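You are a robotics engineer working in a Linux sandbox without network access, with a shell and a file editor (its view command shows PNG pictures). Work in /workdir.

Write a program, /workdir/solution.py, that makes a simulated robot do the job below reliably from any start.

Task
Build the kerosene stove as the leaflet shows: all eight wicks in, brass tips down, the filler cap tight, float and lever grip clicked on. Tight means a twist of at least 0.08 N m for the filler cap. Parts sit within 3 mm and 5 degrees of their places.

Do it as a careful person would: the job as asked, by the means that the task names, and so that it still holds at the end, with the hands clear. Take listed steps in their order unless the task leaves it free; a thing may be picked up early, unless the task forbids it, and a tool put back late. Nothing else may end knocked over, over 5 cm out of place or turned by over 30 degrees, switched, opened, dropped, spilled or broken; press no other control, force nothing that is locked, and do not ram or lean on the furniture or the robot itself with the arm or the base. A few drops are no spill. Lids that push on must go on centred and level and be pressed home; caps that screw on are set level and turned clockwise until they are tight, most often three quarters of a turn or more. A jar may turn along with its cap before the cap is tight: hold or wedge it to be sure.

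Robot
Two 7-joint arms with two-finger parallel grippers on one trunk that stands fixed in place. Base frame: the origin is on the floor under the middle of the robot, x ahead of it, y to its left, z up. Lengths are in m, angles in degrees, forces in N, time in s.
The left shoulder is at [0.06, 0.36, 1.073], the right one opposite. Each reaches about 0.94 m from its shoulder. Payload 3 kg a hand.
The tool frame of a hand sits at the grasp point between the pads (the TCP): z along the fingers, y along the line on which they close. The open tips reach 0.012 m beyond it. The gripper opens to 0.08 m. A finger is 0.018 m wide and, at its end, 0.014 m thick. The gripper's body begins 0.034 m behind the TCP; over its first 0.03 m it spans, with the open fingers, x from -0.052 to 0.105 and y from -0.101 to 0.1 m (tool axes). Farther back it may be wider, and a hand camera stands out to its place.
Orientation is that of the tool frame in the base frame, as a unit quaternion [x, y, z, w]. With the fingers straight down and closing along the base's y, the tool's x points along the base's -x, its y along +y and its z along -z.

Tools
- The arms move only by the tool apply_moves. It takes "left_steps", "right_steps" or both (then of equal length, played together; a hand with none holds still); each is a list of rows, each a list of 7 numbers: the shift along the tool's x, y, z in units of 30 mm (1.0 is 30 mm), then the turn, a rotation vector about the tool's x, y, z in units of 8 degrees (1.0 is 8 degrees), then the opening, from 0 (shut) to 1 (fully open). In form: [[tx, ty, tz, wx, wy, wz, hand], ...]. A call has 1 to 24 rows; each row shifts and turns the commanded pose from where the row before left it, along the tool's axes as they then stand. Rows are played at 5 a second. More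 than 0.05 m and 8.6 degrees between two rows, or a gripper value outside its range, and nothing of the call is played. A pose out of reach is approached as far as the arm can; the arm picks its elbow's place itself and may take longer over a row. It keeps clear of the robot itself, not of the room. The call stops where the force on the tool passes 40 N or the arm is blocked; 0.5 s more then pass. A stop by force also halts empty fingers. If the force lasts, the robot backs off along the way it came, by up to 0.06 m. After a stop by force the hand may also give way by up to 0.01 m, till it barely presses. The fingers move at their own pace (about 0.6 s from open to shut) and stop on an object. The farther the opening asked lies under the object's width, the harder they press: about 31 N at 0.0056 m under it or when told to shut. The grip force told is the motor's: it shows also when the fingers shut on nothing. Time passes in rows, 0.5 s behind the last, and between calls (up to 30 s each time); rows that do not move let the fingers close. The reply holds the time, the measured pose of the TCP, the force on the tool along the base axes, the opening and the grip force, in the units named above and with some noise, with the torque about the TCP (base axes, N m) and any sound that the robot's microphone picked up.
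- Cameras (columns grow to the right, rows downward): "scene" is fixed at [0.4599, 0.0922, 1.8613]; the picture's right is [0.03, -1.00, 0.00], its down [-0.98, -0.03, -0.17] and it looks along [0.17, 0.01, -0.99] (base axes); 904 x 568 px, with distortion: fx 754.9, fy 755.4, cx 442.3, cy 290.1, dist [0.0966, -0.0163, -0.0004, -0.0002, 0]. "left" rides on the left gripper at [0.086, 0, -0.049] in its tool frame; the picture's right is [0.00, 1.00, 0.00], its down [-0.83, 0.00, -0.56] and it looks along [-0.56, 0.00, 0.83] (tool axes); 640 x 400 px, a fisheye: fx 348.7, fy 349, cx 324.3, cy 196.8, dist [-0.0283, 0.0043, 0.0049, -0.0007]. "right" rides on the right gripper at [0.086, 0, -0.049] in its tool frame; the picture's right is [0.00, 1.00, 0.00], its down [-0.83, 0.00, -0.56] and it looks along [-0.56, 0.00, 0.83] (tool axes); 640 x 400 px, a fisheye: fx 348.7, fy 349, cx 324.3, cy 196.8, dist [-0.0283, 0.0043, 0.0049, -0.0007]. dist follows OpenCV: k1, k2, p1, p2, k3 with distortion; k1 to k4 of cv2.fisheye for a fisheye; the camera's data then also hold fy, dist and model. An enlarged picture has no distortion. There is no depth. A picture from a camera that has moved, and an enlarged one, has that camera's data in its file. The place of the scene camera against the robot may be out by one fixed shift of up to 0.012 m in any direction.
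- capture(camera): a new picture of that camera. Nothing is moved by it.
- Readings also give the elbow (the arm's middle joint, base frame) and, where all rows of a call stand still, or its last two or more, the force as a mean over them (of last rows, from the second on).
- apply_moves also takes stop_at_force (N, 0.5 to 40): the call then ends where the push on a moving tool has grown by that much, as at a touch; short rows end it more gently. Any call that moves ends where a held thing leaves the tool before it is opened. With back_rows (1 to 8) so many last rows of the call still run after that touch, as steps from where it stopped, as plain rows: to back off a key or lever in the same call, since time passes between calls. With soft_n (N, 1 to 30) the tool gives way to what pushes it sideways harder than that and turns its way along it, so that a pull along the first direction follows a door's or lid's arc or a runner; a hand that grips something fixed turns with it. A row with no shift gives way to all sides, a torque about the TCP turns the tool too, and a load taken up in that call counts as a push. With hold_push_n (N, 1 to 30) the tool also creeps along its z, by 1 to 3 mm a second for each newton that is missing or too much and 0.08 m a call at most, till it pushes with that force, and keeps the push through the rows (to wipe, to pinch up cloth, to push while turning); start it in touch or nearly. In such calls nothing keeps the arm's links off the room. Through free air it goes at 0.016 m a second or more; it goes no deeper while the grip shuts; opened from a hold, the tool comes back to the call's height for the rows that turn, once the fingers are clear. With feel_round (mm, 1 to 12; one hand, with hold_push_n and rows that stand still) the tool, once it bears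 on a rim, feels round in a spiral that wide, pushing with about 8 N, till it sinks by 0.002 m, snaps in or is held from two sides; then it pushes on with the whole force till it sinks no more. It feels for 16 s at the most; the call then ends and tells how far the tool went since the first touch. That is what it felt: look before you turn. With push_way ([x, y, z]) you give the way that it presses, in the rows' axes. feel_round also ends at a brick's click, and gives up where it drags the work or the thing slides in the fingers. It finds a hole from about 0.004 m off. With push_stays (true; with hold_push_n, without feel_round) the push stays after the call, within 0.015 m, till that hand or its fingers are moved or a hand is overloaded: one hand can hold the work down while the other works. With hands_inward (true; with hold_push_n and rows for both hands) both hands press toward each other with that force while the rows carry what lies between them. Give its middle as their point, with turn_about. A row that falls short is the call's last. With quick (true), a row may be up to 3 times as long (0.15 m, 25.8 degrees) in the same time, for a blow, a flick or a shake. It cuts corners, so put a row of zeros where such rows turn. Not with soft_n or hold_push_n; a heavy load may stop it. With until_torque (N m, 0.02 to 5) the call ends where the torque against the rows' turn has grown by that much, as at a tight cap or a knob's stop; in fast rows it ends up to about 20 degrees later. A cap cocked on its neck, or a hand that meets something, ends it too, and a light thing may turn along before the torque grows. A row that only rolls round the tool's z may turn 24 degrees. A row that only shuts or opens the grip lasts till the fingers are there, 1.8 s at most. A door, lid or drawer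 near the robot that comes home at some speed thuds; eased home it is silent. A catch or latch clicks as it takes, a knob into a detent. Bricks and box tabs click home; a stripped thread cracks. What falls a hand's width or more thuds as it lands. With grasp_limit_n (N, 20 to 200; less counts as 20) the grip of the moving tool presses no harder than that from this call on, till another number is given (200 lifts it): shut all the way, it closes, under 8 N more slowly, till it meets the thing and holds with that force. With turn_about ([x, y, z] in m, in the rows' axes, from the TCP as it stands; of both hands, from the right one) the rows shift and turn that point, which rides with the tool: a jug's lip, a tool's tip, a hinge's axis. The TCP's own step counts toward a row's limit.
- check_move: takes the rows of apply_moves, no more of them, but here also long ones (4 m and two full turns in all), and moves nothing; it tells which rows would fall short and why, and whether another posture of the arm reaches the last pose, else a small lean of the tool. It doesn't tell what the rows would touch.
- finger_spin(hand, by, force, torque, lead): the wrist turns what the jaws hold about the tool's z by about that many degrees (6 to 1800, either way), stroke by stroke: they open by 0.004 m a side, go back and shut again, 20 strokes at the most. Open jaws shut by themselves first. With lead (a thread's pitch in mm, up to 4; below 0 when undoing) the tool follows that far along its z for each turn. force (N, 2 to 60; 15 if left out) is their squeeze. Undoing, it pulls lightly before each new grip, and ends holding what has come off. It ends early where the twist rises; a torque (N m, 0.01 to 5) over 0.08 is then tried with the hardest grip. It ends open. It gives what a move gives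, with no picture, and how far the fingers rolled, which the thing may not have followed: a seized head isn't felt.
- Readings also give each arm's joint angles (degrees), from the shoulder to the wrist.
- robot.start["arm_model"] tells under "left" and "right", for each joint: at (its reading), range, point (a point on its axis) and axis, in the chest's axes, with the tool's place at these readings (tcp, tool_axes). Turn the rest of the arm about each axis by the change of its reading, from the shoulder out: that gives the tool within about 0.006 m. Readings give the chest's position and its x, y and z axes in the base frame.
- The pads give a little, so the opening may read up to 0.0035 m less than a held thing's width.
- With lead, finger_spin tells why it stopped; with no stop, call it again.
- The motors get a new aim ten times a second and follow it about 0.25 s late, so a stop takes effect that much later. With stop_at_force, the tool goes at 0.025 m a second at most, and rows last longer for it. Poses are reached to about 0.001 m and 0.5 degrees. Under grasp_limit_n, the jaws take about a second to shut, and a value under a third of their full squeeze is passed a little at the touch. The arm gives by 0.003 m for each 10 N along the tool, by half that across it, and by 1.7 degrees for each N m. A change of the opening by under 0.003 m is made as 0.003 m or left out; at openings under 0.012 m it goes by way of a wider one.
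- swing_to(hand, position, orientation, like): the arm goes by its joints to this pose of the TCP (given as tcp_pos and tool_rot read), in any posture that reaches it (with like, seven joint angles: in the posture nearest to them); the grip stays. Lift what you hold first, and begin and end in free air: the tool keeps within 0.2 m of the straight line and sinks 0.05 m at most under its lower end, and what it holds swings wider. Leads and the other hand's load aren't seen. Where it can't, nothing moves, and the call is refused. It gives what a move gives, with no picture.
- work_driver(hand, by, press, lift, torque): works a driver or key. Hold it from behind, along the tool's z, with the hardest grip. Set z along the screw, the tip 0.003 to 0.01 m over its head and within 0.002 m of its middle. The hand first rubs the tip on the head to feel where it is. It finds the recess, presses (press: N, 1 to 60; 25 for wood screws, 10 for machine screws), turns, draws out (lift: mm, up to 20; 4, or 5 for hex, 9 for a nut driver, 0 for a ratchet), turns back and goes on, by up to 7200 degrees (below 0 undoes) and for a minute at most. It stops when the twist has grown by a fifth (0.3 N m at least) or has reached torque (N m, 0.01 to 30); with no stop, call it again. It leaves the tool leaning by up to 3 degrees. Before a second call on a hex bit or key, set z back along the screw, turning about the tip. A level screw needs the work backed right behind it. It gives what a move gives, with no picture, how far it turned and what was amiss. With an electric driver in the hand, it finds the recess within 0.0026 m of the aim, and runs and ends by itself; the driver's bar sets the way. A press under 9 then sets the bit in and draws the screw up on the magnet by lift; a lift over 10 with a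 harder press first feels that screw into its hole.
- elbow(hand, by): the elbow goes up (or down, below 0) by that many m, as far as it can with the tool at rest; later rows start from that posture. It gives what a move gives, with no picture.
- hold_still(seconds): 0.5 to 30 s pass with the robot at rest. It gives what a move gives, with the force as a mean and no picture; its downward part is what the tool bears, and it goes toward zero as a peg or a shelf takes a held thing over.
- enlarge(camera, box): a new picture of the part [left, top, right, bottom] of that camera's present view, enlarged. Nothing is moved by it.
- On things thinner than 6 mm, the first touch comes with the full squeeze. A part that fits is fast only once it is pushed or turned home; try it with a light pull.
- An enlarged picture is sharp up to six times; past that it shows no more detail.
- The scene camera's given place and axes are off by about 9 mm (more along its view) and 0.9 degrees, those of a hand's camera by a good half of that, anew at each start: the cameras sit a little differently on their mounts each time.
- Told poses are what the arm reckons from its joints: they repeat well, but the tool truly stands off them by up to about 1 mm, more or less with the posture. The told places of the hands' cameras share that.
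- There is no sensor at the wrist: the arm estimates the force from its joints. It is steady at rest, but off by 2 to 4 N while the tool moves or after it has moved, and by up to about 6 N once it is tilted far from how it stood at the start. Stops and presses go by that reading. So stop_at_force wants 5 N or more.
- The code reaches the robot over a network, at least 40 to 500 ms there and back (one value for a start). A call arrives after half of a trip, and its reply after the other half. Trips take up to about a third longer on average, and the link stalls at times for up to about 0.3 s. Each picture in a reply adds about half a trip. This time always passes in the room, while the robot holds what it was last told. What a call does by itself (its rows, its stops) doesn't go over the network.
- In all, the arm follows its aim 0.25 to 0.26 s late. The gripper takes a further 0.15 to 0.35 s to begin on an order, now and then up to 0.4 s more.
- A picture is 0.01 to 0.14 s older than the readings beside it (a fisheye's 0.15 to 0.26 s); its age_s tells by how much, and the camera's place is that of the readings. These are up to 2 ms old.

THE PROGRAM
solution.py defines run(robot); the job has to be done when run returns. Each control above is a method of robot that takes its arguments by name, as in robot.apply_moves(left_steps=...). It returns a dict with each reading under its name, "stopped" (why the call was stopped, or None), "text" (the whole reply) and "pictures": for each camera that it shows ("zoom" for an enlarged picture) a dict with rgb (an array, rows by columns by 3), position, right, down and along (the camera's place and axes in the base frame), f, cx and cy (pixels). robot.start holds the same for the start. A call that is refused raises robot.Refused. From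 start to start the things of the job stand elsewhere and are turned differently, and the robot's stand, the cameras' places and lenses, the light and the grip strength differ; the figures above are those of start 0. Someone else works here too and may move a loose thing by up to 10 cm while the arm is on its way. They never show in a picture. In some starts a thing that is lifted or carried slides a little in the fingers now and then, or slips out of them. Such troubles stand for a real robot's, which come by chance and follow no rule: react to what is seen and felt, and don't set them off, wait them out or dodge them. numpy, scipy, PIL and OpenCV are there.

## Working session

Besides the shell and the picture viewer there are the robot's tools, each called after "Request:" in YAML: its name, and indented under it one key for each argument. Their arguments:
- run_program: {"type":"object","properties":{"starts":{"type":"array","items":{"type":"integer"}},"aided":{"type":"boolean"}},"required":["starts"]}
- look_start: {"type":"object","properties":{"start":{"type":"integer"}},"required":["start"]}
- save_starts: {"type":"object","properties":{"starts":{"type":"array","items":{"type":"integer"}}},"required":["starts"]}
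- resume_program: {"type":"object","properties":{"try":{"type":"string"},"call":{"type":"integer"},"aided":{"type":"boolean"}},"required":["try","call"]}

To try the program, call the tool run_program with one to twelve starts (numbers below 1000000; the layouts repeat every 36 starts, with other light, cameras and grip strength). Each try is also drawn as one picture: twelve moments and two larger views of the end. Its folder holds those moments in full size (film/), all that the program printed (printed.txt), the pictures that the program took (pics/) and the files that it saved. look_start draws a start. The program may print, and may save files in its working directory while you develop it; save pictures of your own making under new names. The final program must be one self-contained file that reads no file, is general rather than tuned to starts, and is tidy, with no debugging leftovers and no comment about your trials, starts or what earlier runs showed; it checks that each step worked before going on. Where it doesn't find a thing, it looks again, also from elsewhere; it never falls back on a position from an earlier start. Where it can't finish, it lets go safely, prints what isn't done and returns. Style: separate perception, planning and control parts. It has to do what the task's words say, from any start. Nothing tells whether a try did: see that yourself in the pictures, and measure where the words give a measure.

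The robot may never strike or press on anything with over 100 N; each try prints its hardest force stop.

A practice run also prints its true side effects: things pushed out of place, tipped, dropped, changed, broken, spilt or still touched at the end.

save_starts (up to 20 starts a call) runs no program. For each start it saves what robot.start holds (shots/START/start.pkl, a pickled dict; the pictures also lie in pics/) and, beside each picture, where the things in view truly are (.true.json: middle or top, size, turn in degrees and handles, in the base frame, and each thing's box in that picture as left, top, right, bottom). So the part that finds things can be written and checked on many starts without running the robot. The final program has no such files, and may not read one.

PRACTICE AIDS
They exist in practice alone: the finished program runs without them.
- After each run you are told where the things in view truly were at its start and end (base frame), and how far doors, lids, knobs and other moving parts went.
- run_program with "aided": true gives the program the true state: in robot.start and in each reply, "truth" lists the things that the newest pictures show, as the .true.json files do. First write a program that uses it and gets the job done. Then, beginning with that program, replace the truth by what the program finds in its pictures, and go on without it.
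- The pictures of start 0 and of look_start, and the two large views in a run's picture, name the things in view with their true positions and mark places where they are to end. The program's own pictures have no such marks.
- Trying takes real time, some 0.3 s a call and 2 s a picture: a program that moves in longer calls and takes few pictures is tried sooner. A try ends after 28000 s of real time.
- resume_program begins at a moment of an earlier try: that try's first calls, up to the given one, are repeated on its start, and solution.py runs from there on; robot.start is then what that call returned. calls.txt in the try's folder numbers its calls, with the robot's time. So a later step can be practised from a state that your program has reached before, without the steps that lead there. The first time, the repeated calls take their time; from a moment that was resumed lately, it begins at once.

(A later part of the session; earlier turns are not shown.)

```bash
cd /workdir && cat build.sh && wc -l src/*.py solution.py
```

```text
#!/bin/bash
cd /workdir
if [ "$1" = dev ]; then cat src/[a-z]_*.py > solution.py; [ -n "$2" ] && printf "\n$2\n" >> solution.py
else cat src/[a-y]_*.py | python -c "
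import sys,re
s=sys.stdin.read()
s=s.replace('\n\ndef DBG(*a):\n    pass\n','')
s=re.sub(r'(?m)^ *DBG\(.*\n','',s)
sys.stdout.write(s)" > solution.py; fi
python -m py_compile solution.py && wc -l solution.py
   311 src/a_geometry.py
   105 src/b_shapes.py
   196 src/c_vision.py
   397 src/d_scene.py
   123 src/e_planning.py
   392 src/f_planner.py
   171 src/g_control.py
   210 src/h_lookout.py
   309 src/y_job.py
   191 src/z_dev.py
  2196 solution.py
  4601 total
```

```bash
cd /workdir && cat src/y_job.py
```

```text
class Fitter:
    """Takes, carries, sets down, presses and screws."""

    def __init__(self, scene, planner, mover, lookout):
        self.scene, self.planner, self.mover, self.lookout = scene, planner, mover, lookout

    def above(self, arm, goal, gap=0.018):
        """The pose over a goal in which the fingers and their load are clear of all beneath."""
        points = np.vstack([fingers(arm.width).skin(6 * MM), arm.cargo()])
        return self.planner.hover(goal, points, self.scene.pillars(arm.load), gap)

    def lower(self, arm, goal, force=12):
        """Goes straight down to a goal in stages, each of which mends the last one's error; False at a touch."""
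        height = arm.pose[2, 3] - goal[2, 3]
        stages = [rise for rise in (height - 4 * MM, height - 14 * MM, 5 * MM) if rise >= 5 * MM]
        return all(arm.glide(raised(goal, rise), SLOW, stop_at_force=force) for rise in (*sorted(stages)[::-1], 0))

    def rise(self, arm, pose):
        """Goes straight up to the height of a pose."""
        if not arm.glide(raised(arm.pose, max(pose[2, 3] - arm.pose[2, 3], 0)), 1.5 * SLOW):
            raise Setback(f"the {arm.hand} arm was stopped: {arm.stopped}")

    def descend(self, arm, goal, part):
        """Brings the empty fingers down beside a part."""
        start = arm.pose
        if not self.lower(arm, goal):
            self.planner.shunned.append((arm, goal))
            self.rise(arm, start)
            raise Setback(f"the hand met something on its way down to the {part.name}")

    def take(self, move):
        """Checks from above where a part lies, grips it and lifts it."""
        arm, part = move.arm, move.part
        opening = thickness(part, move.grasp, part.kind.play[0])
        self.mover.travel(arm, over(move.pick, opening, part), move.pick, opening)
        self.descend(arm, self.lookout.confirm(arm, part) @ move.pick, part)
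        arm.set_jaws(0)
        if not arm.holds(part, move.grasp):
            arm.set_jaws(opening)
            self.planner.shunned.append((arm, move.pick))
            raise Setback(f"the fingers did not close on the {part.name}")
        arm.load, arm.grasp, arm.swung = part, move.grasp, False
        for each in self.mover.arms:
            each.clicked = False
        self.rise(arm, self.above(arm, arm.pose))

    def bring(self, move):
        """Takes the held part to over its target; gives the pose of the tool that sets it there."""
        arm, part, goal = move.arm, move.part, move.target @ move.arm.grasp
        for _ in range(4):
            self.mover.travel(arm, self.above(arm, goal, 0.014), goal)
            if move.final:
                self.lookout.confirm_tank(arm, self.scene.seat(part))
            self.lookout.check_load(arm)
            targets, costs = seatings(part, self.scene.seat(part)) if move.final else (move.target[None], 0)
            swing = np.linalg.norm((targets @ arm.grasp - goal)[:, :3, :3], axis=(1, 2))
            option = self.planner.placing(arm, part, arm.grasp, targets, costs + 10 * swing)
            if option is None:
                raise Setback(f"the {part.name} cannot be set down as it is held")
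            strayed, goal = np.abs((option.pose - goal)[:3] * [0.03, 0.03, 0.03, 1]).max(), option.pose
            if strayed < 3 * MM:
                return goal
        raise Setback(f"the {part.name} does not keep still in the fingers")

    def set_down(self, move):
        """Brings the held part down on its target, and aims anew if it meets something on the way."""
        arm, part = move.arm, move.part
        for _ in range(3):
            goal = self.bring(move)
            start = arm.pose
            if self.lower(arm, goal) or np.linalg.norm((arm.pose - goal)[:3, 3]) < 3 * MM:
                return
            self.rise(arm, start)
        raise Setback(f"the {part.name} meets something on its way down")

    def let_go(self, arm):
        """Opens the fingers a little and takes them up off the part."""
        part, arm.load = arm.load, None
        arm.set_jaws(thickness(part, arm.grasp, part.kind.play[1]))
        self.rise(arm, over(arm.pose, arm.width, part))

    def put_back(self, move):
        """Sets the held part down where it was taken from."""
        arm = move.arm
        goal = raised(move.source @ arm.grasp, 1 * MM)
        self.rise(arm, self.above(arm, arm.pose))
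        self.mover.travel(arm, self.above(arm, goal))
        self.abandon(arm, arm.pose[2, 3] - goal[2, 3])

    def abandon(self, arm, depth=0.3):
        """Sets the held part on whatever is beneath it; how it then lies has to be seen anew."""
        part = arm.load
        self.lower(arm, raised(arm.pose, -depth), force=10)
        self.let_go(arm)
        part.lose()

    def press(self, arm, depth, force):
        """Presses down step by step till there is a click, the force is reached or the hand has sunk by `depth`."""
        arm.settle()
        aim, lowest, before = arm.pose, arm.pose[2, 3] - depth, arm.force
        for _ in range(15):
            push = arm.force - before
            if arm.clicked or push[2] > force or arm.pose[2, 3] < lowest:
                break
            step = np.array([*(0.2 * MM * push[:2] * (push[2] > 6)), -2.5 * MM])
            if not arm.follow(frame(position=np.outer((0.5, 1), step)) @ aim, aim):
                return
            aim = frame(position=step) @ aim
        DBG("pressed", (arm.pose[2, 3] - lowest - depth) / MM, arm.force - before, arm.clicked)
        arm.follow(paced(straight(aim, arm.pose), SLOW), aim)

    def poke(self, part, force):
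        """Presses a part home with the shut fingertips; gives the arm."""
        top = carry(part.pose, part.shape.height * UP)
        depth = max(top[2] - carry(self.scene.seat(part), part.shape.height * UP)[2], 0)
        option = self.planner.poke(part, top - depth * UP)
        if option is None:
            raise Setback(f"no finger gets at the {part.name}")
        arm, touch = option.arm, raised(option.pose, depth)
        self.mover.travel(arm, raised(touch, 0.02), option.pose, opening=0)
        self.lower(arm, raised(touch, 3 * MM))
        self.press(arm, depth + (8 if part.kind.fixing else 3) * MM, force)
        self.rise(arm, raised(touch, 0.03))
        arm.set_jaws(0.05)
        return arm

    def strokes(self, part, count):
        """Turns a cap clockwise so many times; gives the arm, the degrees turned and the twists felt."""
        option, arc = self.planner.stroke(part)
        if option is None:
            raise Setback(f"no hand can turn the {part.name}")
        arm, start, kind, twists = option.arm, option.pose, part.kind, []
        opening = (kind.width + kind.play[1]) * MM
        way = about(self.scene.seat(part)[:3, 3], turn("z", -np.linspace(0, arc, 16))) @ start
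        self.mover.travel(arm, over(start, opening, part), way[-1], opening)
        self.descend(arm, start, part)
        for _ in range(count):
            arm.glide(start)
            arm.set_jaws(0, grasp_limit_n=CAP_SQUEEZE)
            if not arm.holds(part, inverse(part.pose) @ start):
                arm.set_jaws(opening, grasp_limit_n=FULL_SQUEEZE)
                raise Setback(f"the fingers did not close on the {part.name}")
            for k in range(0, 15, 3):
                arm.follow(way[k + 1:k + 4], way[k])
                twists.append(arm.torque[2])
            arm.set_jaws(opening, grasp_limit_n=FULL_SQUEEZE)
        self.rise(arm, over(arm.pose, opening, part))
        return arm, count * arc, twists

    def screw(self, part):
        """Screws a cap down its thread and on, till its twist has risen and the pads slip on it."""
        turned, twists = 0, []
        while turned < 2.5 * THREAD_DEGREES:
            arm, degrees, felt = self.strokes(part, 3)
            turned, twists = turned + degrees, twists + felt
            offset, leaning = self.lookout.check_seat(arm, part, THREAD_LENGTH + 6 * MM)
            risen = np.mean(felt[-10:]) - np.mean(twists[:30])
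            DBG("strokes", turned, offset / MM, leaning, risen, np.array(felt).reshape(-1, 5).mean(1))
            if leaning > 5 or offset[2] > THREAD_LENGTH + 2.5 * MM:
                part.placed = False
                raise Setback(f"the {part.name} is cocked on its neck")
            down = turned > THREAD_DEGREES + 45 and offset[2] < 1.2 * MM
            if down and (risen > TIGHT or turned > 1.7 * THREAD_DEGREES):
                return
        raise Setback(f"the {part.name} does not get tight")

    def shove(self, move):
        """Pushes a part along the mat with a fingertip."""
        arm, part = move.arm, move.part
        self.mover.travel(arm, over(move.start, move.width, part), move.start, move.width)
        self.lookout.confirm(arm, part)
        self.descend(arm, move.start, part)
        arm.glide(frame(position=move.move + PUSH_GAP * unit(move.move)) @ move.start, 4 * MM, stop_at_force=10)
        pushed = (arm.pose - move.start)[:3, 3] * [1, 1, 0] - PUSH_GAP * unit(move.move)
        arm.glide(frame(position=-2 * MM * unit(move.move)) @ arm.pose, SLOW)
        self.rise(arm, over(arm.pose, move.width, part))
        part.pose = frame(position=pushed) @ part.pose


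def over(goal, width, part):
    """The pose over a goal in which the fingertips are above a part."""
    top = carry(part.pose, part.shape.skin())[:, 2].max()
    return raised(goal, max(top + 0.018 - carry(goal, fingers(width).skin())[:, 2].min(), 0.01))


class Job:
    """Fits the parts in the leaflet's order, and takes stock whenever a step goes wrong."""

    def __init__(self, robot):
        self.arms, self.troubles = [Arm(robot, hand) for hand in HANDS], (Setback, robot.Refused)
        self.scene = Scene()
        self.planner = Planner(self.scene, self.arms)
        self.mover = Mover(self.arms, self.planner)
        self.lookout = Lookout(self.scene, self.planner, self.mover)
        self.fitter = Fitter(self.scene, self.planner, self.mover, self.lookout)
        self.has_bearings = self.has_stock = False

    def next_move(self):
        """A move for one of the parts of the leaflet's first unfinished step."""
        due = [part for part in self.scene.parts if not part.fitted]
        due = [part for part in due if part.kind.step == due[0].kind.step]
        for part in due:
            move = self.planner.next_move(part)
            DBG("move", part, move)
            if move:
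                return move
        raise Setback(f"there is no way to take the {due[0].name} to its place")

    def advance(self, move):
        """Carries out a move and checks what came of it; a part that cannot be set down is put back."""
        arm, part = move.arm, move.part
        if isinstance(move, Shove):
            self.fitter.shove(move)
            return self.lookout.find_again(part)
        try:
            self.fitter.take(move)
            self.fitter.set_down(move)
        except (Setback, Replan):
            if arm.load:
                self.has_stock = False
                self.fitter.put_back(move)
            raise
        height = part.pose[2, 3] - self.scene.seat(part)[2, 3]
        if move.final and part.kind.fixing == "click":
            self.fitter.press(arm, height + 3 * MM, 24)
        part.placed = move.final
        self.fitter.let_go(arm)
        if move.final:
            self.finish(arm, part, height + 0.012)
        else:
            self.lookout.find_again(part)

    def finish(self, arm, part, highest):
        """Makes sure that a part which was let go over its seat is home and fast; else it has to be taken anew."""
        fixing = part.kind.fixing
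        for pokes_left in (2, 1, 0):
            offset, leaning = self.lookout.check_seat(arm, part, highest)
            straight_on = np.hypot(*offset[:2]) < 3.3 * MM and leaning < 4.5
            DBG("done", part.name, offset / MM, leaning, arm.clicked)
            if fixing == "click":
                part.fitted = any(each.clicked for each in self.arms)
            elif fixing == "screw" and straight_on:
                self.fitter.screw(part)
                part.fitted = True
            else:
                part.fitted = straight_on and abs(offset[2]) < 2 * MM
            if part.fitted:
                return
            if not (pokes_left and straight_on and (fixing or part.shape is WICK)):
                break
            arm = self.fitter.poke(part, 32 if fixing else 12)
        part.placed = False
        raise Setback(f"the {part.name} does not go home" if straight_on else f"the {part.name} sits askew")

    def step(self):
        """Does the next thing that the job needs."""
        unsure = [part for part in self.scene.parts if part.placed and not part.fitted]
        if not self.has_bearings:
            self.lookout.get_bearings()
            self.has_bearings = True
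        elif not self.has_stock:
            self.lookout.take_stock()
            self.has_stock = True
        elif unsure:
            part = unsure[0]
            arm = self.lookout.face(part, part.middle)
            if arm is None:
                raise Setback(f"no camera gets a view of the {part.name}")
            self.finish(arm, part, max(part.kind.drops) * MM + 0.012)
        else:
            self.advance(self.next_move())

    def withdraw(self):
        """Sets down anything held and takes the hands straight up out of the work."""
        for arm in 2 * self.arms:
            with suppress(*self.troubles):
                if arm.load:
                    self.fitter.abandon(arm)
                if self.has_bearings and arm.pose[2, 3] < self.scene.floor + 0.22:
                    arm.glide(raised(arm.pose, self.scene.floor + 0.23 - arm.pose[2, 3]), SLOW, stop_at_force=15)

    def missing(self):
        return [part.name for part in self.scene.parts if not part.fitted]

    def build(self):
        """Works till all parts are fitted or it gets no further, then takes the hands away and says how it went."""
        patience, fewest = PATIENCE, len(self.missing())
        while self.missing() and patience > 0:
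            try:
                self.step()
            except Replan as reason:
                print(f"Planning anew: {reason}")
            except self.troubles as reason:
                print(f"Taking stock: {reason}")
                patience, self.has_stock = patience - 2, False
                self.withdraw()
            patience -= 1
            if len(self.missing()) < fewest:
                patience, fewest = PATIENCE, len(self.missing())
        for arm in self.arms:
            with suppress(*self.troubles):
                self.mover.rest(arm)
        print("Not done: " + ", ".join(self.missing()) if self.missing() else "The stove is built.")


def run(robot):
    Job(robot).build()
```

```bash
cd /workdir && cat src/e_planning.py src/f_planner.py
```

```text
# ======================================================================================
# Planning
# ======================================================================================

FAST, STEADY, SLOW, SINKING = 0.048, 0.02, 0.009, 0.013     # metres a row


class Kinematics:
    """One arm's joints: where they put the tool, and which angles reach a pose with the elbow up."""

    def __init__(self, model, chest, tool):
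        self.at, (self.low, self.high) = np.array(model["at"]), np.array(model["range"]).T
        self.points, self.axes = carry(chest, model["point"]), unit(np.array(model["axis"]) @ chest[:3, :3].T)
        self.tool = tool
        swing, stretch, nod, roll = grid(np.arange(-90, 91, 15), (0, 0.5, 1), (-35, 0, 35),
                                         np.arange(self.low[6] + 15, self.high[6], 20))
        self.seeds = np.stack([swing, 70 * stretch - 25, 0 * roll, 150 - 95 * stretch, 0 * roll,
                               55 + 25 * stretch + nod, roll], 1)
        self.seed_poses = self.forward(self.seeds)[0]

    def forward(self, joints):
        """The tool's pose, and a point on each joint's axis and that axis."""
        pose, points, axes = frame(position=0 * joints[..., :3]), [], []
        for i, (point, axis) in enumerate(zip(self.points, self.axes)):
            points.append(carry(pose, point))
            axes.append(pose[..., :3, :3] @ axis)
            angle, cross = np.radians(joints[..., i] - self.at[i])[..., None, None], np.cross(np.eye(3), axis)
            rotation = np.eye(3) + np.sin(angle) * cross + (1 - np.cos(angle)) * (cross @ cross)
            pose = pose @ frame(rotation, point - rotation @ point)
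        return pose @ self.tool, np.stack(points, -2), np.stack(axes, -2)

    def solve(self, poses):
        """Joint angles for a stack of poses, and how strained they are (infinite where none reach)."""
        weights = np.array([0.1, 0.1, 0.1, 1])
        a, b = [(p[:, :3] * weights).reshape(len(p), -1) for p in (poses, self.seed_poses)]
        joints = self.seeds[KDTree(b).query(a)[1]]
        for k in range(24):
            tool, points, axes = self.forward(joints)
            rotation = Rotation.from_matrix(poses[:, :3, :3] @ np.swapaxes(tool[:, :3, :3], 1, 2)).as_rotvec()
            miss = np.hstack([poses[:, :3, 3] - tool[:, :3, 3], 0.3 * rotation])
            slopes = np.concatenate([np.cross(axes, tool[:, None, :3, 3] - points), 0.3 * axes], 2)
            pull = np.array([0, 0, 0.003, 0, 0, 0, 0]) * (k < 18)
            gain = slopes @ np.swapaxes(slopes, 1, 2) + np.diag(pull + 0.001)
            step = np.linalg.solve(gain, slopes @ miss[..., None] - (pull * np.radians(joints))[..., None])[..., 0]
            step /= np.maximum(np.abs(step).max(1, keepdims=True) / 0.4, 1)
            joints = np.clip(joints + np.degrees(step), self.low + 4, self.high - 4)
        room = np.minimum(joints - self.low, self.high - joints)
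        strain = np.sum(np.clip(1 - room / 25, 0, 1) ** 2, 1) * 2 + (np.maximum(70 - joints[:, 3], 0) / 22) ** 2
        strain += (joints[:, 2] / 40) ** 2 + (joints[:, 4] / 110) ** 2 + 0.6 * np.clip(1 - joints[:, 5] / 25, 0, 1)
        return joints, np.where((np.linalg.norm(miss, axis=1) < 2 * MM) & (joints[:, 3] > 40), strain, np.inf)

    def bones(self, joints):
        """Eight points along the forearm, and two along the hand."""
        tool, points, _ = self.forward(joints)
        elbow, wrist = points[..., 3:4, :], points[..., 5:6, :]
        hand = carry(tool, [[0, 0, -0.2], [0, 0, -0.08]])
        return np.concatenate([elbow + np.linspace(0, 1, 8)[:, None] * (wrist - elbow), hand], -2)


def clearance(points, pillars, enough):
    """For each set of points its least distance from the pillars, counted up to `enough`."""
    flat = points.reshape(-1, 3)
    gaps = np.full(len(flat), enough)
    low = np.flatnonzero(flat[:, 2] < pillars[:, 7].max() + enough)
    low = low[np.argsort(flat[low, 2])]
    xs, ys, zs = flat[low].T.copy()
    for x, y, yaw, length, width, inner, outer, top in pillars:
        count, span = np.searchsorted(zs, top + enough), np.hypot(length, width) + outer + enough
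        near = np.flatnonzero((np.abs(xs[:count] - x) < span) & (np.abs(ys[:count] - y) < span))
        (cos, sin), dx, dy = polar(1, yaw), xs[near] - x, ys[near] - y
        out = np.hypot(np.maximum(np.abs(cos * dx + sin * dy) - length, 0),
                       np.maximum(np.abs(cos * dy - sin * dx) - width, 0))
        gap = np.hypot(np.maximum(np.maximum(inner - out, out - outer), 0), np.maximum(zs[near] - top, 0))
        gaps[low[near]] = np.minimum(gaps[low[near]], gap)
    return gaps.reshape(points.shape[:-1]).min(-1)


def gaps_at(poses, skin, pillars, least, enough):
    """The clearance of a skin at each pose; where that is under `least`, a sparse part of the skin tells."""
    gaps = np.full(len(poses), enough)
    for step in (23, 5, 1):
        free = np.flatnonzero(gaps >= least)
        for some in batches(len(free), 250_000 * step // len(skin)):
            points = carry(poses[free[some]], skin[::step])
            gaps[free[some]] = clearance(points, pillars, enough if step == 1 else least)
    return gaps


def straight(start, goal, spin=None):
    """The way from start to goal, as a function of the share done; `spin` is its turn about the vertical."""
    if spin is None:
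        spin = wrapped(heading(goal @ turn("z", 90)) - heading(start @ turn("z", 90)))
    rest = untwist(inverse(start) @ turn("z", -spin) @ goal)[3:]

    def way(share):
        poses = turn("z", share * spin) @ start @ twist(np.outer(share, [0, 0, 0, *rest]))
        poses[:, :3, 3] = start[:3, 3] + np.outer(share, (goal - start)[:3, 3])
        return poses
    return way


def jointwise(kinematics, start, goal, ends):
    """The way on which all joints turn evenly between the two sets of angles in `ends`."""
    first, last = untwist(inverse(kinematics.forward(ends)[0]) @ np.array([start, goal]))

    def way(share):
        mix = share[:, None]
        return kinematics.forward(ends[0] + mix * (ends[1] - ends[0]))[0] @ twist(first + mix * (last - first))
    return way


def paced(way, pace):
    """Poses along a way that ease in and out, at most `pace` and 8 degrees apart, and that sink gently."""
    share = np.linspace(0, 1, 41)
    poses = way(share)
    steps = np.linalg.norm(untwist(inverse(poses[:-1]) @ poses[1:]).reshape(-1, 2, 3), axis=2)
    steps = np.column_stack([steps, -np.diff(poses[:, 2, 3])]) / [pace, np.radians(8), SINKING]
    rows = np.concatenate([[0], np.cumsum(steps.max(1) + 1e-6)])
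    count = int(np.ceil(rows[-1] + 1.5)) if rows[-1] > 0.5 else 1
    speeds = np.minimum(np.minimum(np.arange(1, count + 1), np.arange(count, 0, -1)) / 2.5, 1)
    return way(np.interp(np.cumsum(speeds) / speeds.sum() * rows[-1], rows, share))


Option = namedtuple("Option", "cost arm pose joints index")
Transfer = namedtuple("Transfer", "cost arm part source pick grasp target final", defaults=[False])
Shove = namedtuple("Shove", "cost arm part start move width")
TILTS = {side * tilt for side in (1, -1)
         for tilt in (0, 10, 20, 27, 34, 40, 44, 48, 54, 62, 70, 80, 90, 105, 120, 135, 150)}
HEADROOM, PUSH_GAP = 0.06, 4 * MM
HAND_SKIN = np.vstack([PALM.skin(12 * MM), WRIST.skin(14 * MM)])


def rest_pose(hand):
    """Out of the other arm's way, with the camera turned toward the middle of the table."""
    side = 1 if hand == "left" else -1
    return shift(0.44, 0.46 * side, 1.09) @ hand_down(180 - 60 * side, -28)


def grasps(part, tilt, low, upright):
    """Poses of the tool in a part's frame, with the fingers `tilt` degrees off its axis.

    Unless the part is upright they close along its y."""
    kind = part.kind
    spin, side = grid(np.arange(0, 360, 10) if upright else (0, 180), (1, -1) if kind.wall else (1,))
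    if kind.sides:
        along_rib = (spin + 90 * side) % (360 // kind.sides) == 0
        spin, side = spin[along_rib], side[along_rib]
    height = low * MM + PAD_HALF * np.abs(polar(1, tilt)).sum()
    return turn("z", spin) @ shift(0, side * kind.wall * MM, height) @ hand_down(0, tilt) @ shift(z=-PAD_MIDDLE)


def ways_to_hold(part, source, target):
    """The ways of holding a part that is to go from one pose to another, the best first: each a cost and grasps."""
    lows = part.kind.lows if lean(source) < 150 else [part.shape.height / MM - 27]
    ways = [(k, grasps(part, tilt, low, lean(source) < 10)) for tilt in TILTS for k, low in enumerate(lows)]
    if part.small and min(lean(source), lean(target)) > 60:
        end_to_end = turn("y", 90) @ turn("z", [90, -90]) @ shift(z=-PAD_MIDDLE)
        ways += [(0.5, frame(position=part.shape.middle) @ turn("z", tilt) @ end_to_end)
                 for tilt in (0, 12, -12, 24, -24)]
    ways = [(cost, held[(slant(source @ held) < 65) & (slant(target @ held) < 92)]) for cost, held in ways]
    ways = [(cost + (slant(source @ held) + slant(target @ held)).min() / 50, held) for cost, held in ways if len(held)]
    return sorted(ways, key=lambda way: way[0])


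def slant(tool):
    """By how many degrees the fingers point off straight down."""
    return 180 - lean(tool)


def thickness(part, grasp, play=0.0):
    """A part's thickness between the pads when it is held so, with some play (mm) added."""
    return (part.shape.height if abs(grasp[2, 1]) > 0.7 else part.kind.width * MM) + play * MM


def jaws_round(part, grasp, play):
    """The room that the fingers take while they shut on a part from that much play (mm)."""
    return fingers(thickness(part, grasp, play), play * MM)


def pushes(skin, way, width, side):
    """Poses of the tool just behind a thing that is to be pushed toward the heading `way`, and their costs.

    It is pushed by the finger on that `side`, or by both where that is 0."""
    rolls = side * np.array([0, 10, 20, 28]) if side else (-24, -16, -8, 0, 8, 16, 24)
    face, tilt, roll, height = grid((0, 90, 180, 270), (-20, -10, 0, 12, 24, 36, 42, 48), rolls, (0.1, 0.45))
    turns, ahead = hand_down(face, tilt) @ turn("x", roll), carry(turn("z", -way), skin)
    tips = np.vstack([block.skin(4 * MM) for block in fingers(width).solids[::4] if side * block.pose[1, 3] >= 0])
    tips = carry(turns, tips)
    z = ahead[:, 2].min() + np.maximum(height * np.ptp(ahead[:, 2]), 2 * MM) - tips[..., 2].min(1)
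    touching = tips[..., 2] + z[:, None] < ahead[:, 2].max()
    x = ahead[:, 0].min() - PUSH_GAP - np.where(touching, tips[..., 0], -1).max(1)
    y = (ahead[:, 1].min() + ahead[:, 1].max()) / 2 - (tips[..., 1] * touching).sum(1) / touching.sum(1)
    return turn("z", way) @ shift(x, y, z) @ turns, np.abs(tilt) / 40 + np.abs(roll) / 20 + 2 * height + 0.5 * abs(side)


def inside_mat(points, overhang=0):
    """How far inside the mat's edge points lie that are given in its frame."""
    return np.min(MAT.solids[0].half[:2] + [0, overhang] - np.abs(points[:, :2]), 1)


def as_source(part):
    """The poses that a part may be said to have: a round one that is not upright has its y level."""
    if not part.round or lean(part.pose) < 10:
        return part.pose[None]
    spins = np.arange(0, 180, 10) if lean(part.pose) > 170 else [0]
    return with_axis(part.pose[:3, 3], part.pose[:3, 2]) @ turn("z", spins)


def on_its_side(shape):
    """The pose in which a round thing lies along x, with its middle over the origin."""
    skin, poses = shape.skin(), turn("y", np.arange(80, 100.1)) @ frame(position=-shape.middle)
    depths = -carry(poses, skin)[..., 2].min(1)
    return raised(poses[np.argmin(depths)], depths.min())


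def seatings(part, seat):
    """The poses over its seat in which a part may be let go, and their costs."""
    drop, spin = grid(range(len(part.kind.drops)), np.arange(0, 360, 10 if part.round else 360 / part.kind.sides))
    return seat @ shift(z=np.array(part.kind.drops)[drop] * MM) @ turn("z", spin), 0.5 * drop


class Planner:
    """Chooses hands, grasps, viewpoints and routes that keep clear of everything in the scene."""

    def __init__(self, scene, arms):
        self.scene, self.arms = scene, arms
        self.shunned, self.dead_ends = [], []
        self.resting = {a: a.kinematics.bones(a.kinematics.solve(rest_pose(a.hand)[None])[0])[0] for a in arms}

    def crowding(self, poses, jaws, thing=None, held=False, room=1 * MM):
        """The cost of standing at each pose for being near things: infinite where the hand would touch one.

        The fingers may touch `thing`; the rest of the hand only if the thing is held and so moves along."""
        costs, fingertips = np.zeros(len(poses)), jaws.skin(4 * MM)
        for skin, pillars, least, span, weight in (
                (HAND_SKIN, self.scene.pillars(thing if held else None), room + 3.5 * MM, 25 * MM, 3),
                (fingertips, self.scene.obstacles(thing), room, 7 * MM, 1.5),
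                (fingertips, self.scene.ground(), 0.8 * room, 1 * MM, 0)):
            free = np.isfinite(costs)
            gaps = gaps_at(poses[free], skin, pillars, least, least + span)
            costs[free] += np.where(gaps >= least, weight * (1 - (gaps - least) / span) ** 2, np.inf)
        return costs

    def blocked(self, eyes, targets, *ignored):
        """Which of the eyes have something between them and their targets."""
        lines = targets[..., None, :] + np.linspace(0.04, 0.8, 40)[:, None] * (eyes - targets)[:, None]
        return clearance(lines, self.scene.obstacles(*ignored), 2 * MM) < 1.5 * MM

    def working(self, poses, jaws, part, held=False):
        """The cost of each pose for working on a part: crowding, and loose things in the camera's way."""
        costs, scene = self.crowding(poses, jaws, part, held), self.scene
        free = np.isfinite(costs)
        eyes = carry(raised(poses[free], 0.025), self.arms[0].lens[:3, 3])
        costs[free] += 4 * self.blocked(eyes, poses[free, :3, 3], part, *scene.stove())
        return costs

    def cheapest(self, arm, poses, costs, joints=None, headroom=0.0):
        """The pose that suits an arm best, coming from the given joint angles, or None."""
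        for shunned_arm, pose in self.shunned:
            alike = np.linalg.norm((poses - pose)[:, :3] * [0.1, 0.1, 0.1, 1] * [[1], [1], [0.3]], axis=(1, 2)) < 0.05
            costs = costs + 6 * alike * (shunned_arm is arm)
        usable = np.flatnonzero(np.isfinite(costs))
        if not len(usable):
            return None
        angles, strain = arm.kinematics.solve(poses[usable])
        if headroom:
            strain = np.maximum(strain, arm.kinematics.solve(raised(poses[usable], headroom))[1])
        bones = arm.kinematics.bones(angles)
        other = np.vstack([b for a, b in self.resting.items() if a is not arm])
        apart = np.linalg.norm(bones[:, :, None] - other, axis=3).min((1, 2))
        total = costs[usable] + strain + np.abs(angles - (arm.joints if joints is None else joints)).max(1) / 250
        total[(apart < 0.24) | (clearance(bones[:, :8], self.scene.pillars(), 0.1) < 0.08)] = np.inf
< truncated lines 275-281 >
... """A pose from which a camera sees the target `angle` degrees off the vertical, and not from the ways
        in `unlike`; None if no hand can."""
        yaw, tilt, aside = grid(np.arange(0, 360, 15), (34, 22, 10, -2, -14), (-18, -6, 6))
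        options = []
        for arm in arms or self.arms:
            turned = hand_down(yaw, tilt) @ arm.lens
            sight = (turned @ turn("x", -aside))[:, :3, 2]
            poses = frame(turned[:, :3, :3], target - distance * sight) @ inverse(arm.lens)
            costs = self.crowding(poses, fingers(arm.width), room=15 * MM)
            costs += np.abs(angle_between(sight, -UP) - angle) / 12 + np.abs(aside) / 40
            costs += 4 * self.blocked(target - distance * sight, target, *ignored)
            for way in unlike:
                costs += np.maximum(1.4 * angle - angle_between(sight, way), 0) / 10
            options.append(self.cheapest(arm, poses, costs))
        return best_of(options)

    def picks(self, part, sources, held):
        """Poses of the tool for taking a part at each of the sources by each of the grasps, and their costs."""
        poses, jaws = (sources[:, None] @ held).reshape(-1, 4, 4), jaws_round(part, held[0], part.kind.play[0])
        tips, lifted, sunk = jaws.skin(6 * MM), np.zeros(len(poses)), np.ones(len(poses), bool)
        beneath = self.scene.ground() if lean(sources[0]) < 60 else self.scene.pillars(part)
        deepest = PAD_HALF * np.abs(polar(1, slant(poses))).sum(0)
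        while sunk.any():
            sunk[sunk] = clearance(carry(poses[sunk], tips), beneath, 2 * MM) < 1.2 * MM
            sunk &= lifted < deepest - 2.2 * MM
            poses[sunk], lifted[sunk] = raised(poses[sunk], 0.5 * MM), lifted[sunk] + 0.5 * MM
        return poses, lifted / (4 * MM) + self.working(poses, jaws, part)

    def can_take(self, part):
        """Whether there is room for a hand to take a part in any way."""
        sources = as_source(part)
        return any(np.isfinite(self.picks(part, sources, held)[1]).any()
                   for _, held in ways_to_hold(part, sources[0], sources[0]))

    def placing(self, arm, part, grasp, targets, costs, joints=None):
        """The best pose of the tool for setting down a part that it holds so, at one of the targets; or None."""
        poses, jaws = targets @ grasp, jaws_round(part, grasp, part.kind.play[1])
        return self.cheapest(arm, poses, costs + self.working(poses, jaws, part, held=True), joints, HEADROOM)

    def transfer(self, part, sources, targets, costs):
        """The best way of taking a part from one of the sources to one of the targets, or None."""
        best = None
        for base, held in ways_to_hold(part, sources[0], targets[0]):
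            if best and best.cost < base + 1.5:
                break
            arms = [arm for arm in self.arms if len(sources) == 1 or self.placing(arm, part, held[0], targets, costs)]
            poses, pick_costs = self.picks(part, sources, held) if arms else (None, None)
            for arm in arms:
                pick = self.cheapest(arm, poses, base + pick_costs, headroom=HEADROOM)
                if pick and not (best and best.cost < pick.cost):
                    source = sources[pick.index // len(held)]
                    grasp = inverse(source) @ pick.pose
                    put = self.placing(arm, part, grasp, targets, costs, pick.joints)
                    if put:
                        best = best_of([best, Transfer(pick.cost + put.cost, arm, part, source, pick.pose, grasp,
                                                       targets[put.index])])
        return best

    def free_spots(self, part, margin):
        """Points on the mat where a part has that margin all round, and how much room each has."""
        spots = np.stack(grid(np.arange(-0.15, 0.151, 0.01), np.arange(-0.465, 0.466, 0.015), [0]), 1)
        overhang = 0.08 if part.kind.sides else 0      # three legs stand firm across the mat's end
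        spots = carry(self.scene.mat.pose, spots[inside_mat(spots, overhang) > max(0.5 * part.shape.radius, 0.03)])
        room = clearance(spots[:, None], self.scene.obstacles(part), 0.15)
        for other in self.scene.things(part):
            room = np.minimum(room, np.linalg.norm((spots - other.middle)[:, :2], axis=1) - other.shape.radius)
        free = room > (part.shape.size if part.lying or part.shape is WICK else part.shape.radius) + margin
        return spots[free], room[free]

    def resting_places(self, part):
        """Poses in which a part can be laid down in the open: on its side, unless it stands and can stand."""
        spots, room = self.free_spots(part, 15 * MM)
        spots = spots[np.argsort(0.05 * np.linalg.norm(spots - self.scene.tank.pose[:3, 3], axis=1) - room)]
        lies = part.lying or part.shape is WICK
        turns = turn("z", np.arange(0, 360, 20)) @ on_its_side(part.shape) if lies else np.eye(4)
        return (frame(position=spots[spread(spots, 0.045, 16), None]) @ turns).reshape(-1, 4, 4)

    def seat_is_free(self, part):
        scene = self.scene
        loose = scene.obstacles(part, *scene.stove())
        return clearance(carry(scene.seat(part), part.shape.skin()), loose, 4 * MM) > 3 * MM

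    def toward_seat(self, part):
        """The transfer of a part to its seat, or else to a place from which it can get there; or None."""
        if lean(part.pose) > 150:
            places = self.resting_places(part)
            return self.transfer(part, as_source(part), raised(places, 4 * MM), 0) if len(places) else None
        if not self.seat_is_free(part):
            return None
        seats = seatings(part, self.scene.seat(part))
        direct = self.transfer(part, as_source(part), *seats)
        if (not direct or direct.cost > 9) and self.can_take(part):
            places = self.resting_places(part)
            for _ in range(3):
                onward = self.transfer(part, places, *seats) if len(places) else None
                if onward is None or direct and direct.cost < onward.cost + 2:
                    break
                spins = turn("z", np.arange(0, 360, 10) if lean(onward.source) < 10 else [0])
                first = self.transfer(part, as_source(part), raised(onward.source, 1 * MM) @ spins, 0)
                if first:
                    return first
                places = places[np.abs(places - onward.source).max((1, 2)) > 0.06]
        return direct and direct._replace(final=True)

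    def out_of_the_way(self, other, busy):
        """The transfer of a standing part to a spot farther from the nearer of the busy points, or None.

        It likes spots far from them and from the small parts that are still loose."""
        spots, room = self.free_spots(other, 12 * MM)
        small = [part.middle for part in self.scene.things(other) if part.small and not part.fitted]
        distances = np.linalg.norm((np.vstack([other.middle, spots])[:, None] - [*busy, *small])[..., :2], axis=2)
        now, *then = distances[:, np.argmin(distances[0, :len(busy)])]
        gain = np.minimum(distances[1:].min(1), 0.3) + 0.3 * np.minimum(room - other.shape.radius, 0.05)
        farther = [k for k in np.argsort(-gain) if then[k] > now + 0.025]
        if not farther:
            return None
        best = np.array(farther)[spread(spots[farther], 0.04, 16)]
        targets = frame(position=spots[best, None] + 1.5 * MM * UP) @ turn("z", np.arange(0, 360, 30))
        costs = np.repeat(40 * (gain[best[0]] - gain[best]), 12)
        return self.transfer(other, as_source(other), targets.reshape(-1, 4, 4), costs)

    def openness(self, part, points):
        """How much room there is for the hand's body round each point; less where the part was stuck before."""
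        radius, angle = grid((0.02, 0.045, 0.07, 0.1), np.arange(0, 360, 20))
        around = points[:, None] * [1, 1, 0] + np.stack([*polar(radius, angle), self.scene.floor + 0.04 + 0 * angle], 1)
        room = (clearance(around[..., None, :], self.scene.obstacles(part), 0.02) / 0.02 * (0.13 - radius)).sum(1)
        return room - sum(np.exp(-np.sum((points - end) ** 2, 1) / 0.035 ** 2) for end in self.dead_ends)

    def shove(self, part):
        """A push with a fingertip that takes a part into more open space, or None."""
        skin, obstacles = carry(part.pose, part.shape.skin(4 * MM)), self.scene.obstacles(part)
        ways, lengths = grid(np.arange(0, 360, 15), (0.02, 0.035, 0.05, 0.07))
        moves = np.stack([*polar(lengths, ways), 0 * ways], 1)
        swept = clearance(skin + np.linspace(0.2, 1, 7)[:, None, None, None] * moves[:, None], obstacles, 2 * MM).min(0)
        inside = inside_mat(carry(inverse(self.scene.mat.pose), part.middle + moves))
        gain = self.openness(part, part.middle + moves) - self.openness(part, part.middle[None])
        usable = (swept >= clearance(skin, obstacles, 2 * MM) - 0.3 * MM) & (inside > part.shape.size) & (gain > 0.05)
        best = None
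        for k in np.flatnonzero(usable)[np.argsort(-gain[usable])]:
            if best and best.cost < 2.5 - 3 * gain[k]:
                break
            for width, side in ((FULL_WIDTH, 1), (FULL_WIDTH, -1), (6 * MM, 0)):
                poses, costs = pushes(skin, ways[k], width, side)
                for share in (0, 1, 0.5, 0.25, 0.75):
                    free = np.isfinite(costs)
                    moved = frame(position=share * (moves[k] + PUSH_GAP * unit(moves[k]))) @ poses[free]
                    costs[free] += self.crowding(moved, fingers(width), part if share else None, held=share > 0) / 5
                for arm in self.arms:
                    push = self.cheapest(arm, poses, costs - 3 * gain[k], headroom=HEADROOM)
                    best = best_of([best, push and Shove(push.cost, arm, part, push.pose, moves[k], width)])
        return best

    def next_move(self, part):
        """The next transfer or shove that gets a part nearer to its seat, if need be by clearing the way; or None."""
        move = self.toward_seat(part)
        if move:
            return move
        busy = np.array([part.middle, self.scene.seat(part)[:3, 3]])
        gaps = {other: np.linalg.norm((other.middle - busy)[:, :2], axis=1).min() - other.shape.radius
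                for other in self.scene.things(part, self.scene.tank, self.scene.rack)
                if not other.fitted and other.shape is not WICK and lean(other.pose) < 10}
        near = [other for other in sorted(gaps, key=gaps.get)[:3] if gaps[other] < 0.13]
        clearings = [move for move in (self.out_of_the_way(other, busy) for other in near) if move]

        def opens(clearing, plan):
            stood, clearing.part.pose = clearing.part.pose, clearing.target
            possible = plan(part)
            clearing.part.pose = stood
            return possible

        move = next((c for c in clearings if opens(c, self.toward_seat)), None)
        if move or not (part.small or part.lying) or part.pose[2, 3] > self.scene.floor + 0.04:
            return move or next(iter(clearings), None)
        move = self.shove(part) or next((c for c in clearings if opens(c, self.shove)), None)
        if not move:
            self.dead_ends.append(part.middle)
        return move or self.shove(part) or next(iter(clearings), None)

    def poke(self, part, top):
        """The pose in which the tip of the shut fingers bears on the middle of a part's top; or None."""
        yaw, tilt = grid(np.arange(0, 360, 15), (0, 10, -10, 20, -20, 30, -30, 40))
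        poses = frame(position=top) @ hand_down(yaw, tilt) @ shift(PAD_HALF * np.sign(tilt), 0, -TIP)
        costs = self.crowding(poses, fingers(0), part) + np.abs(tilt) / 20
        return best_of([self.cheapest(arm, poses, costs, headroom=HEADROOM) for arm in self.arms])

    def stroke(self, part):
        """The longest clockwise turn that a hand can give a part on its seat: where to begin, and the degrees."""
        kind, step, options = part.kind, 5, []
        seat = frame(position=self.scene.seat(part)[:3, 3] + THREAD_LENGTH * UP)
        for tilt in (0, 10, -10, 20, -20):
            poses = seat @ turn("z", np.arange(0, 360, step)) @ grasps(part, tilt, kind.lows[0], True)[0]
            free = np.isfinite(self.crowding(poses, jaws_round(part, np.eye(4), kind.play[1]), part, room=2 * MM))
            for arm in self.arms:
                joints, strain = arm.kinematics.solve(poses)
                smooth = free & (strain < 2) & (np.abs(joints - np.roll(joints, 1, 0)).max(1) < 25)
                arcs = step * (np.cumprod([np.roll(smooth, k) for k in range(19)], 0).sum(0) - 1)
                costs = np.where(arcs >= 20, abs(tilt) / 5 - arcs / 10, np.inf)
                option = self.cheapest(arm, poses, costs, headroom=HEADROOM)
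                options.append((option, arcs[option.index]) if option else None)
            if any(options):
                return min(filter(None, options), key=lambda entry: entry[0].cost)
        return None, 0

    def hover(self, pose, points, pillars, gap):
        """The pose raised so far that the points, which ride on it, are `gap` clear of the pillars."""
        rises = np.arange(0.01, 0.25, 0.003)
        clear = clearance(carry(raised(pose, rises), points), pillars, 2 * gap) >= gap
        return raised(pose, rises[np.argmax(clear)])

    def route(self, arm, goal, stray=0.0):
        """The ways up, across and down to a goal, as low as the things between allow; None if there are none.

        It also clears the loose parts if they have been moved by up to `stray` since they were seen."""
        start, kinematics = arm.pose, arm.kinematics
        if np.linalg.norm((goal - start)[:2, 3]) < 6 * MM and np.abs(goal - start)[:3, :3].max() < 0.06:
            return None, None, straight(start, goal)
        skin = np.vstack([HAND_SKIN, fingers(arm.width).skin(6 * MM), arm.cargo()])
        pillars = np.vstack([self.scene.pillars(arm.load), *self.scene.strays(stray, arm.load)])
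        for level in min(start[2, 3], goal[2, 3]) + np.arange(0, 0.42, 0.012):
            a, b = (raised(p, max(level - p[2, 3], 0)) for p in (start, goal))
            if clearance(carry(np.array([a, b]), skin), pillars, 0.03).min() < 0.018:
                continue
            ends, strain = kinematics.solve(np.array([a, b]))
            curved = jointwise(kinematics, a, b, ends)
            spin = wrapped(np.diff(heading(curved(np.linspace(0, 1, 40)) @ turn("z", 90)))).sum()
            for way in (straight(a, b, spin), curved):
                poses = paced(way, 0.02)
                if (way is curved or kinematics.solve(poses)[1].max() < min(strain.max(), 3) + 0.5) \
                        and clearance(carry(poses, skin), pillars, 0.03).min() >= 0.017:
                    return straight(start, a), way, straight(b, goal)
        return None


def best_of(options):
    return min((o for o in options if o), key=lambda o: o.cost, default=None)
```

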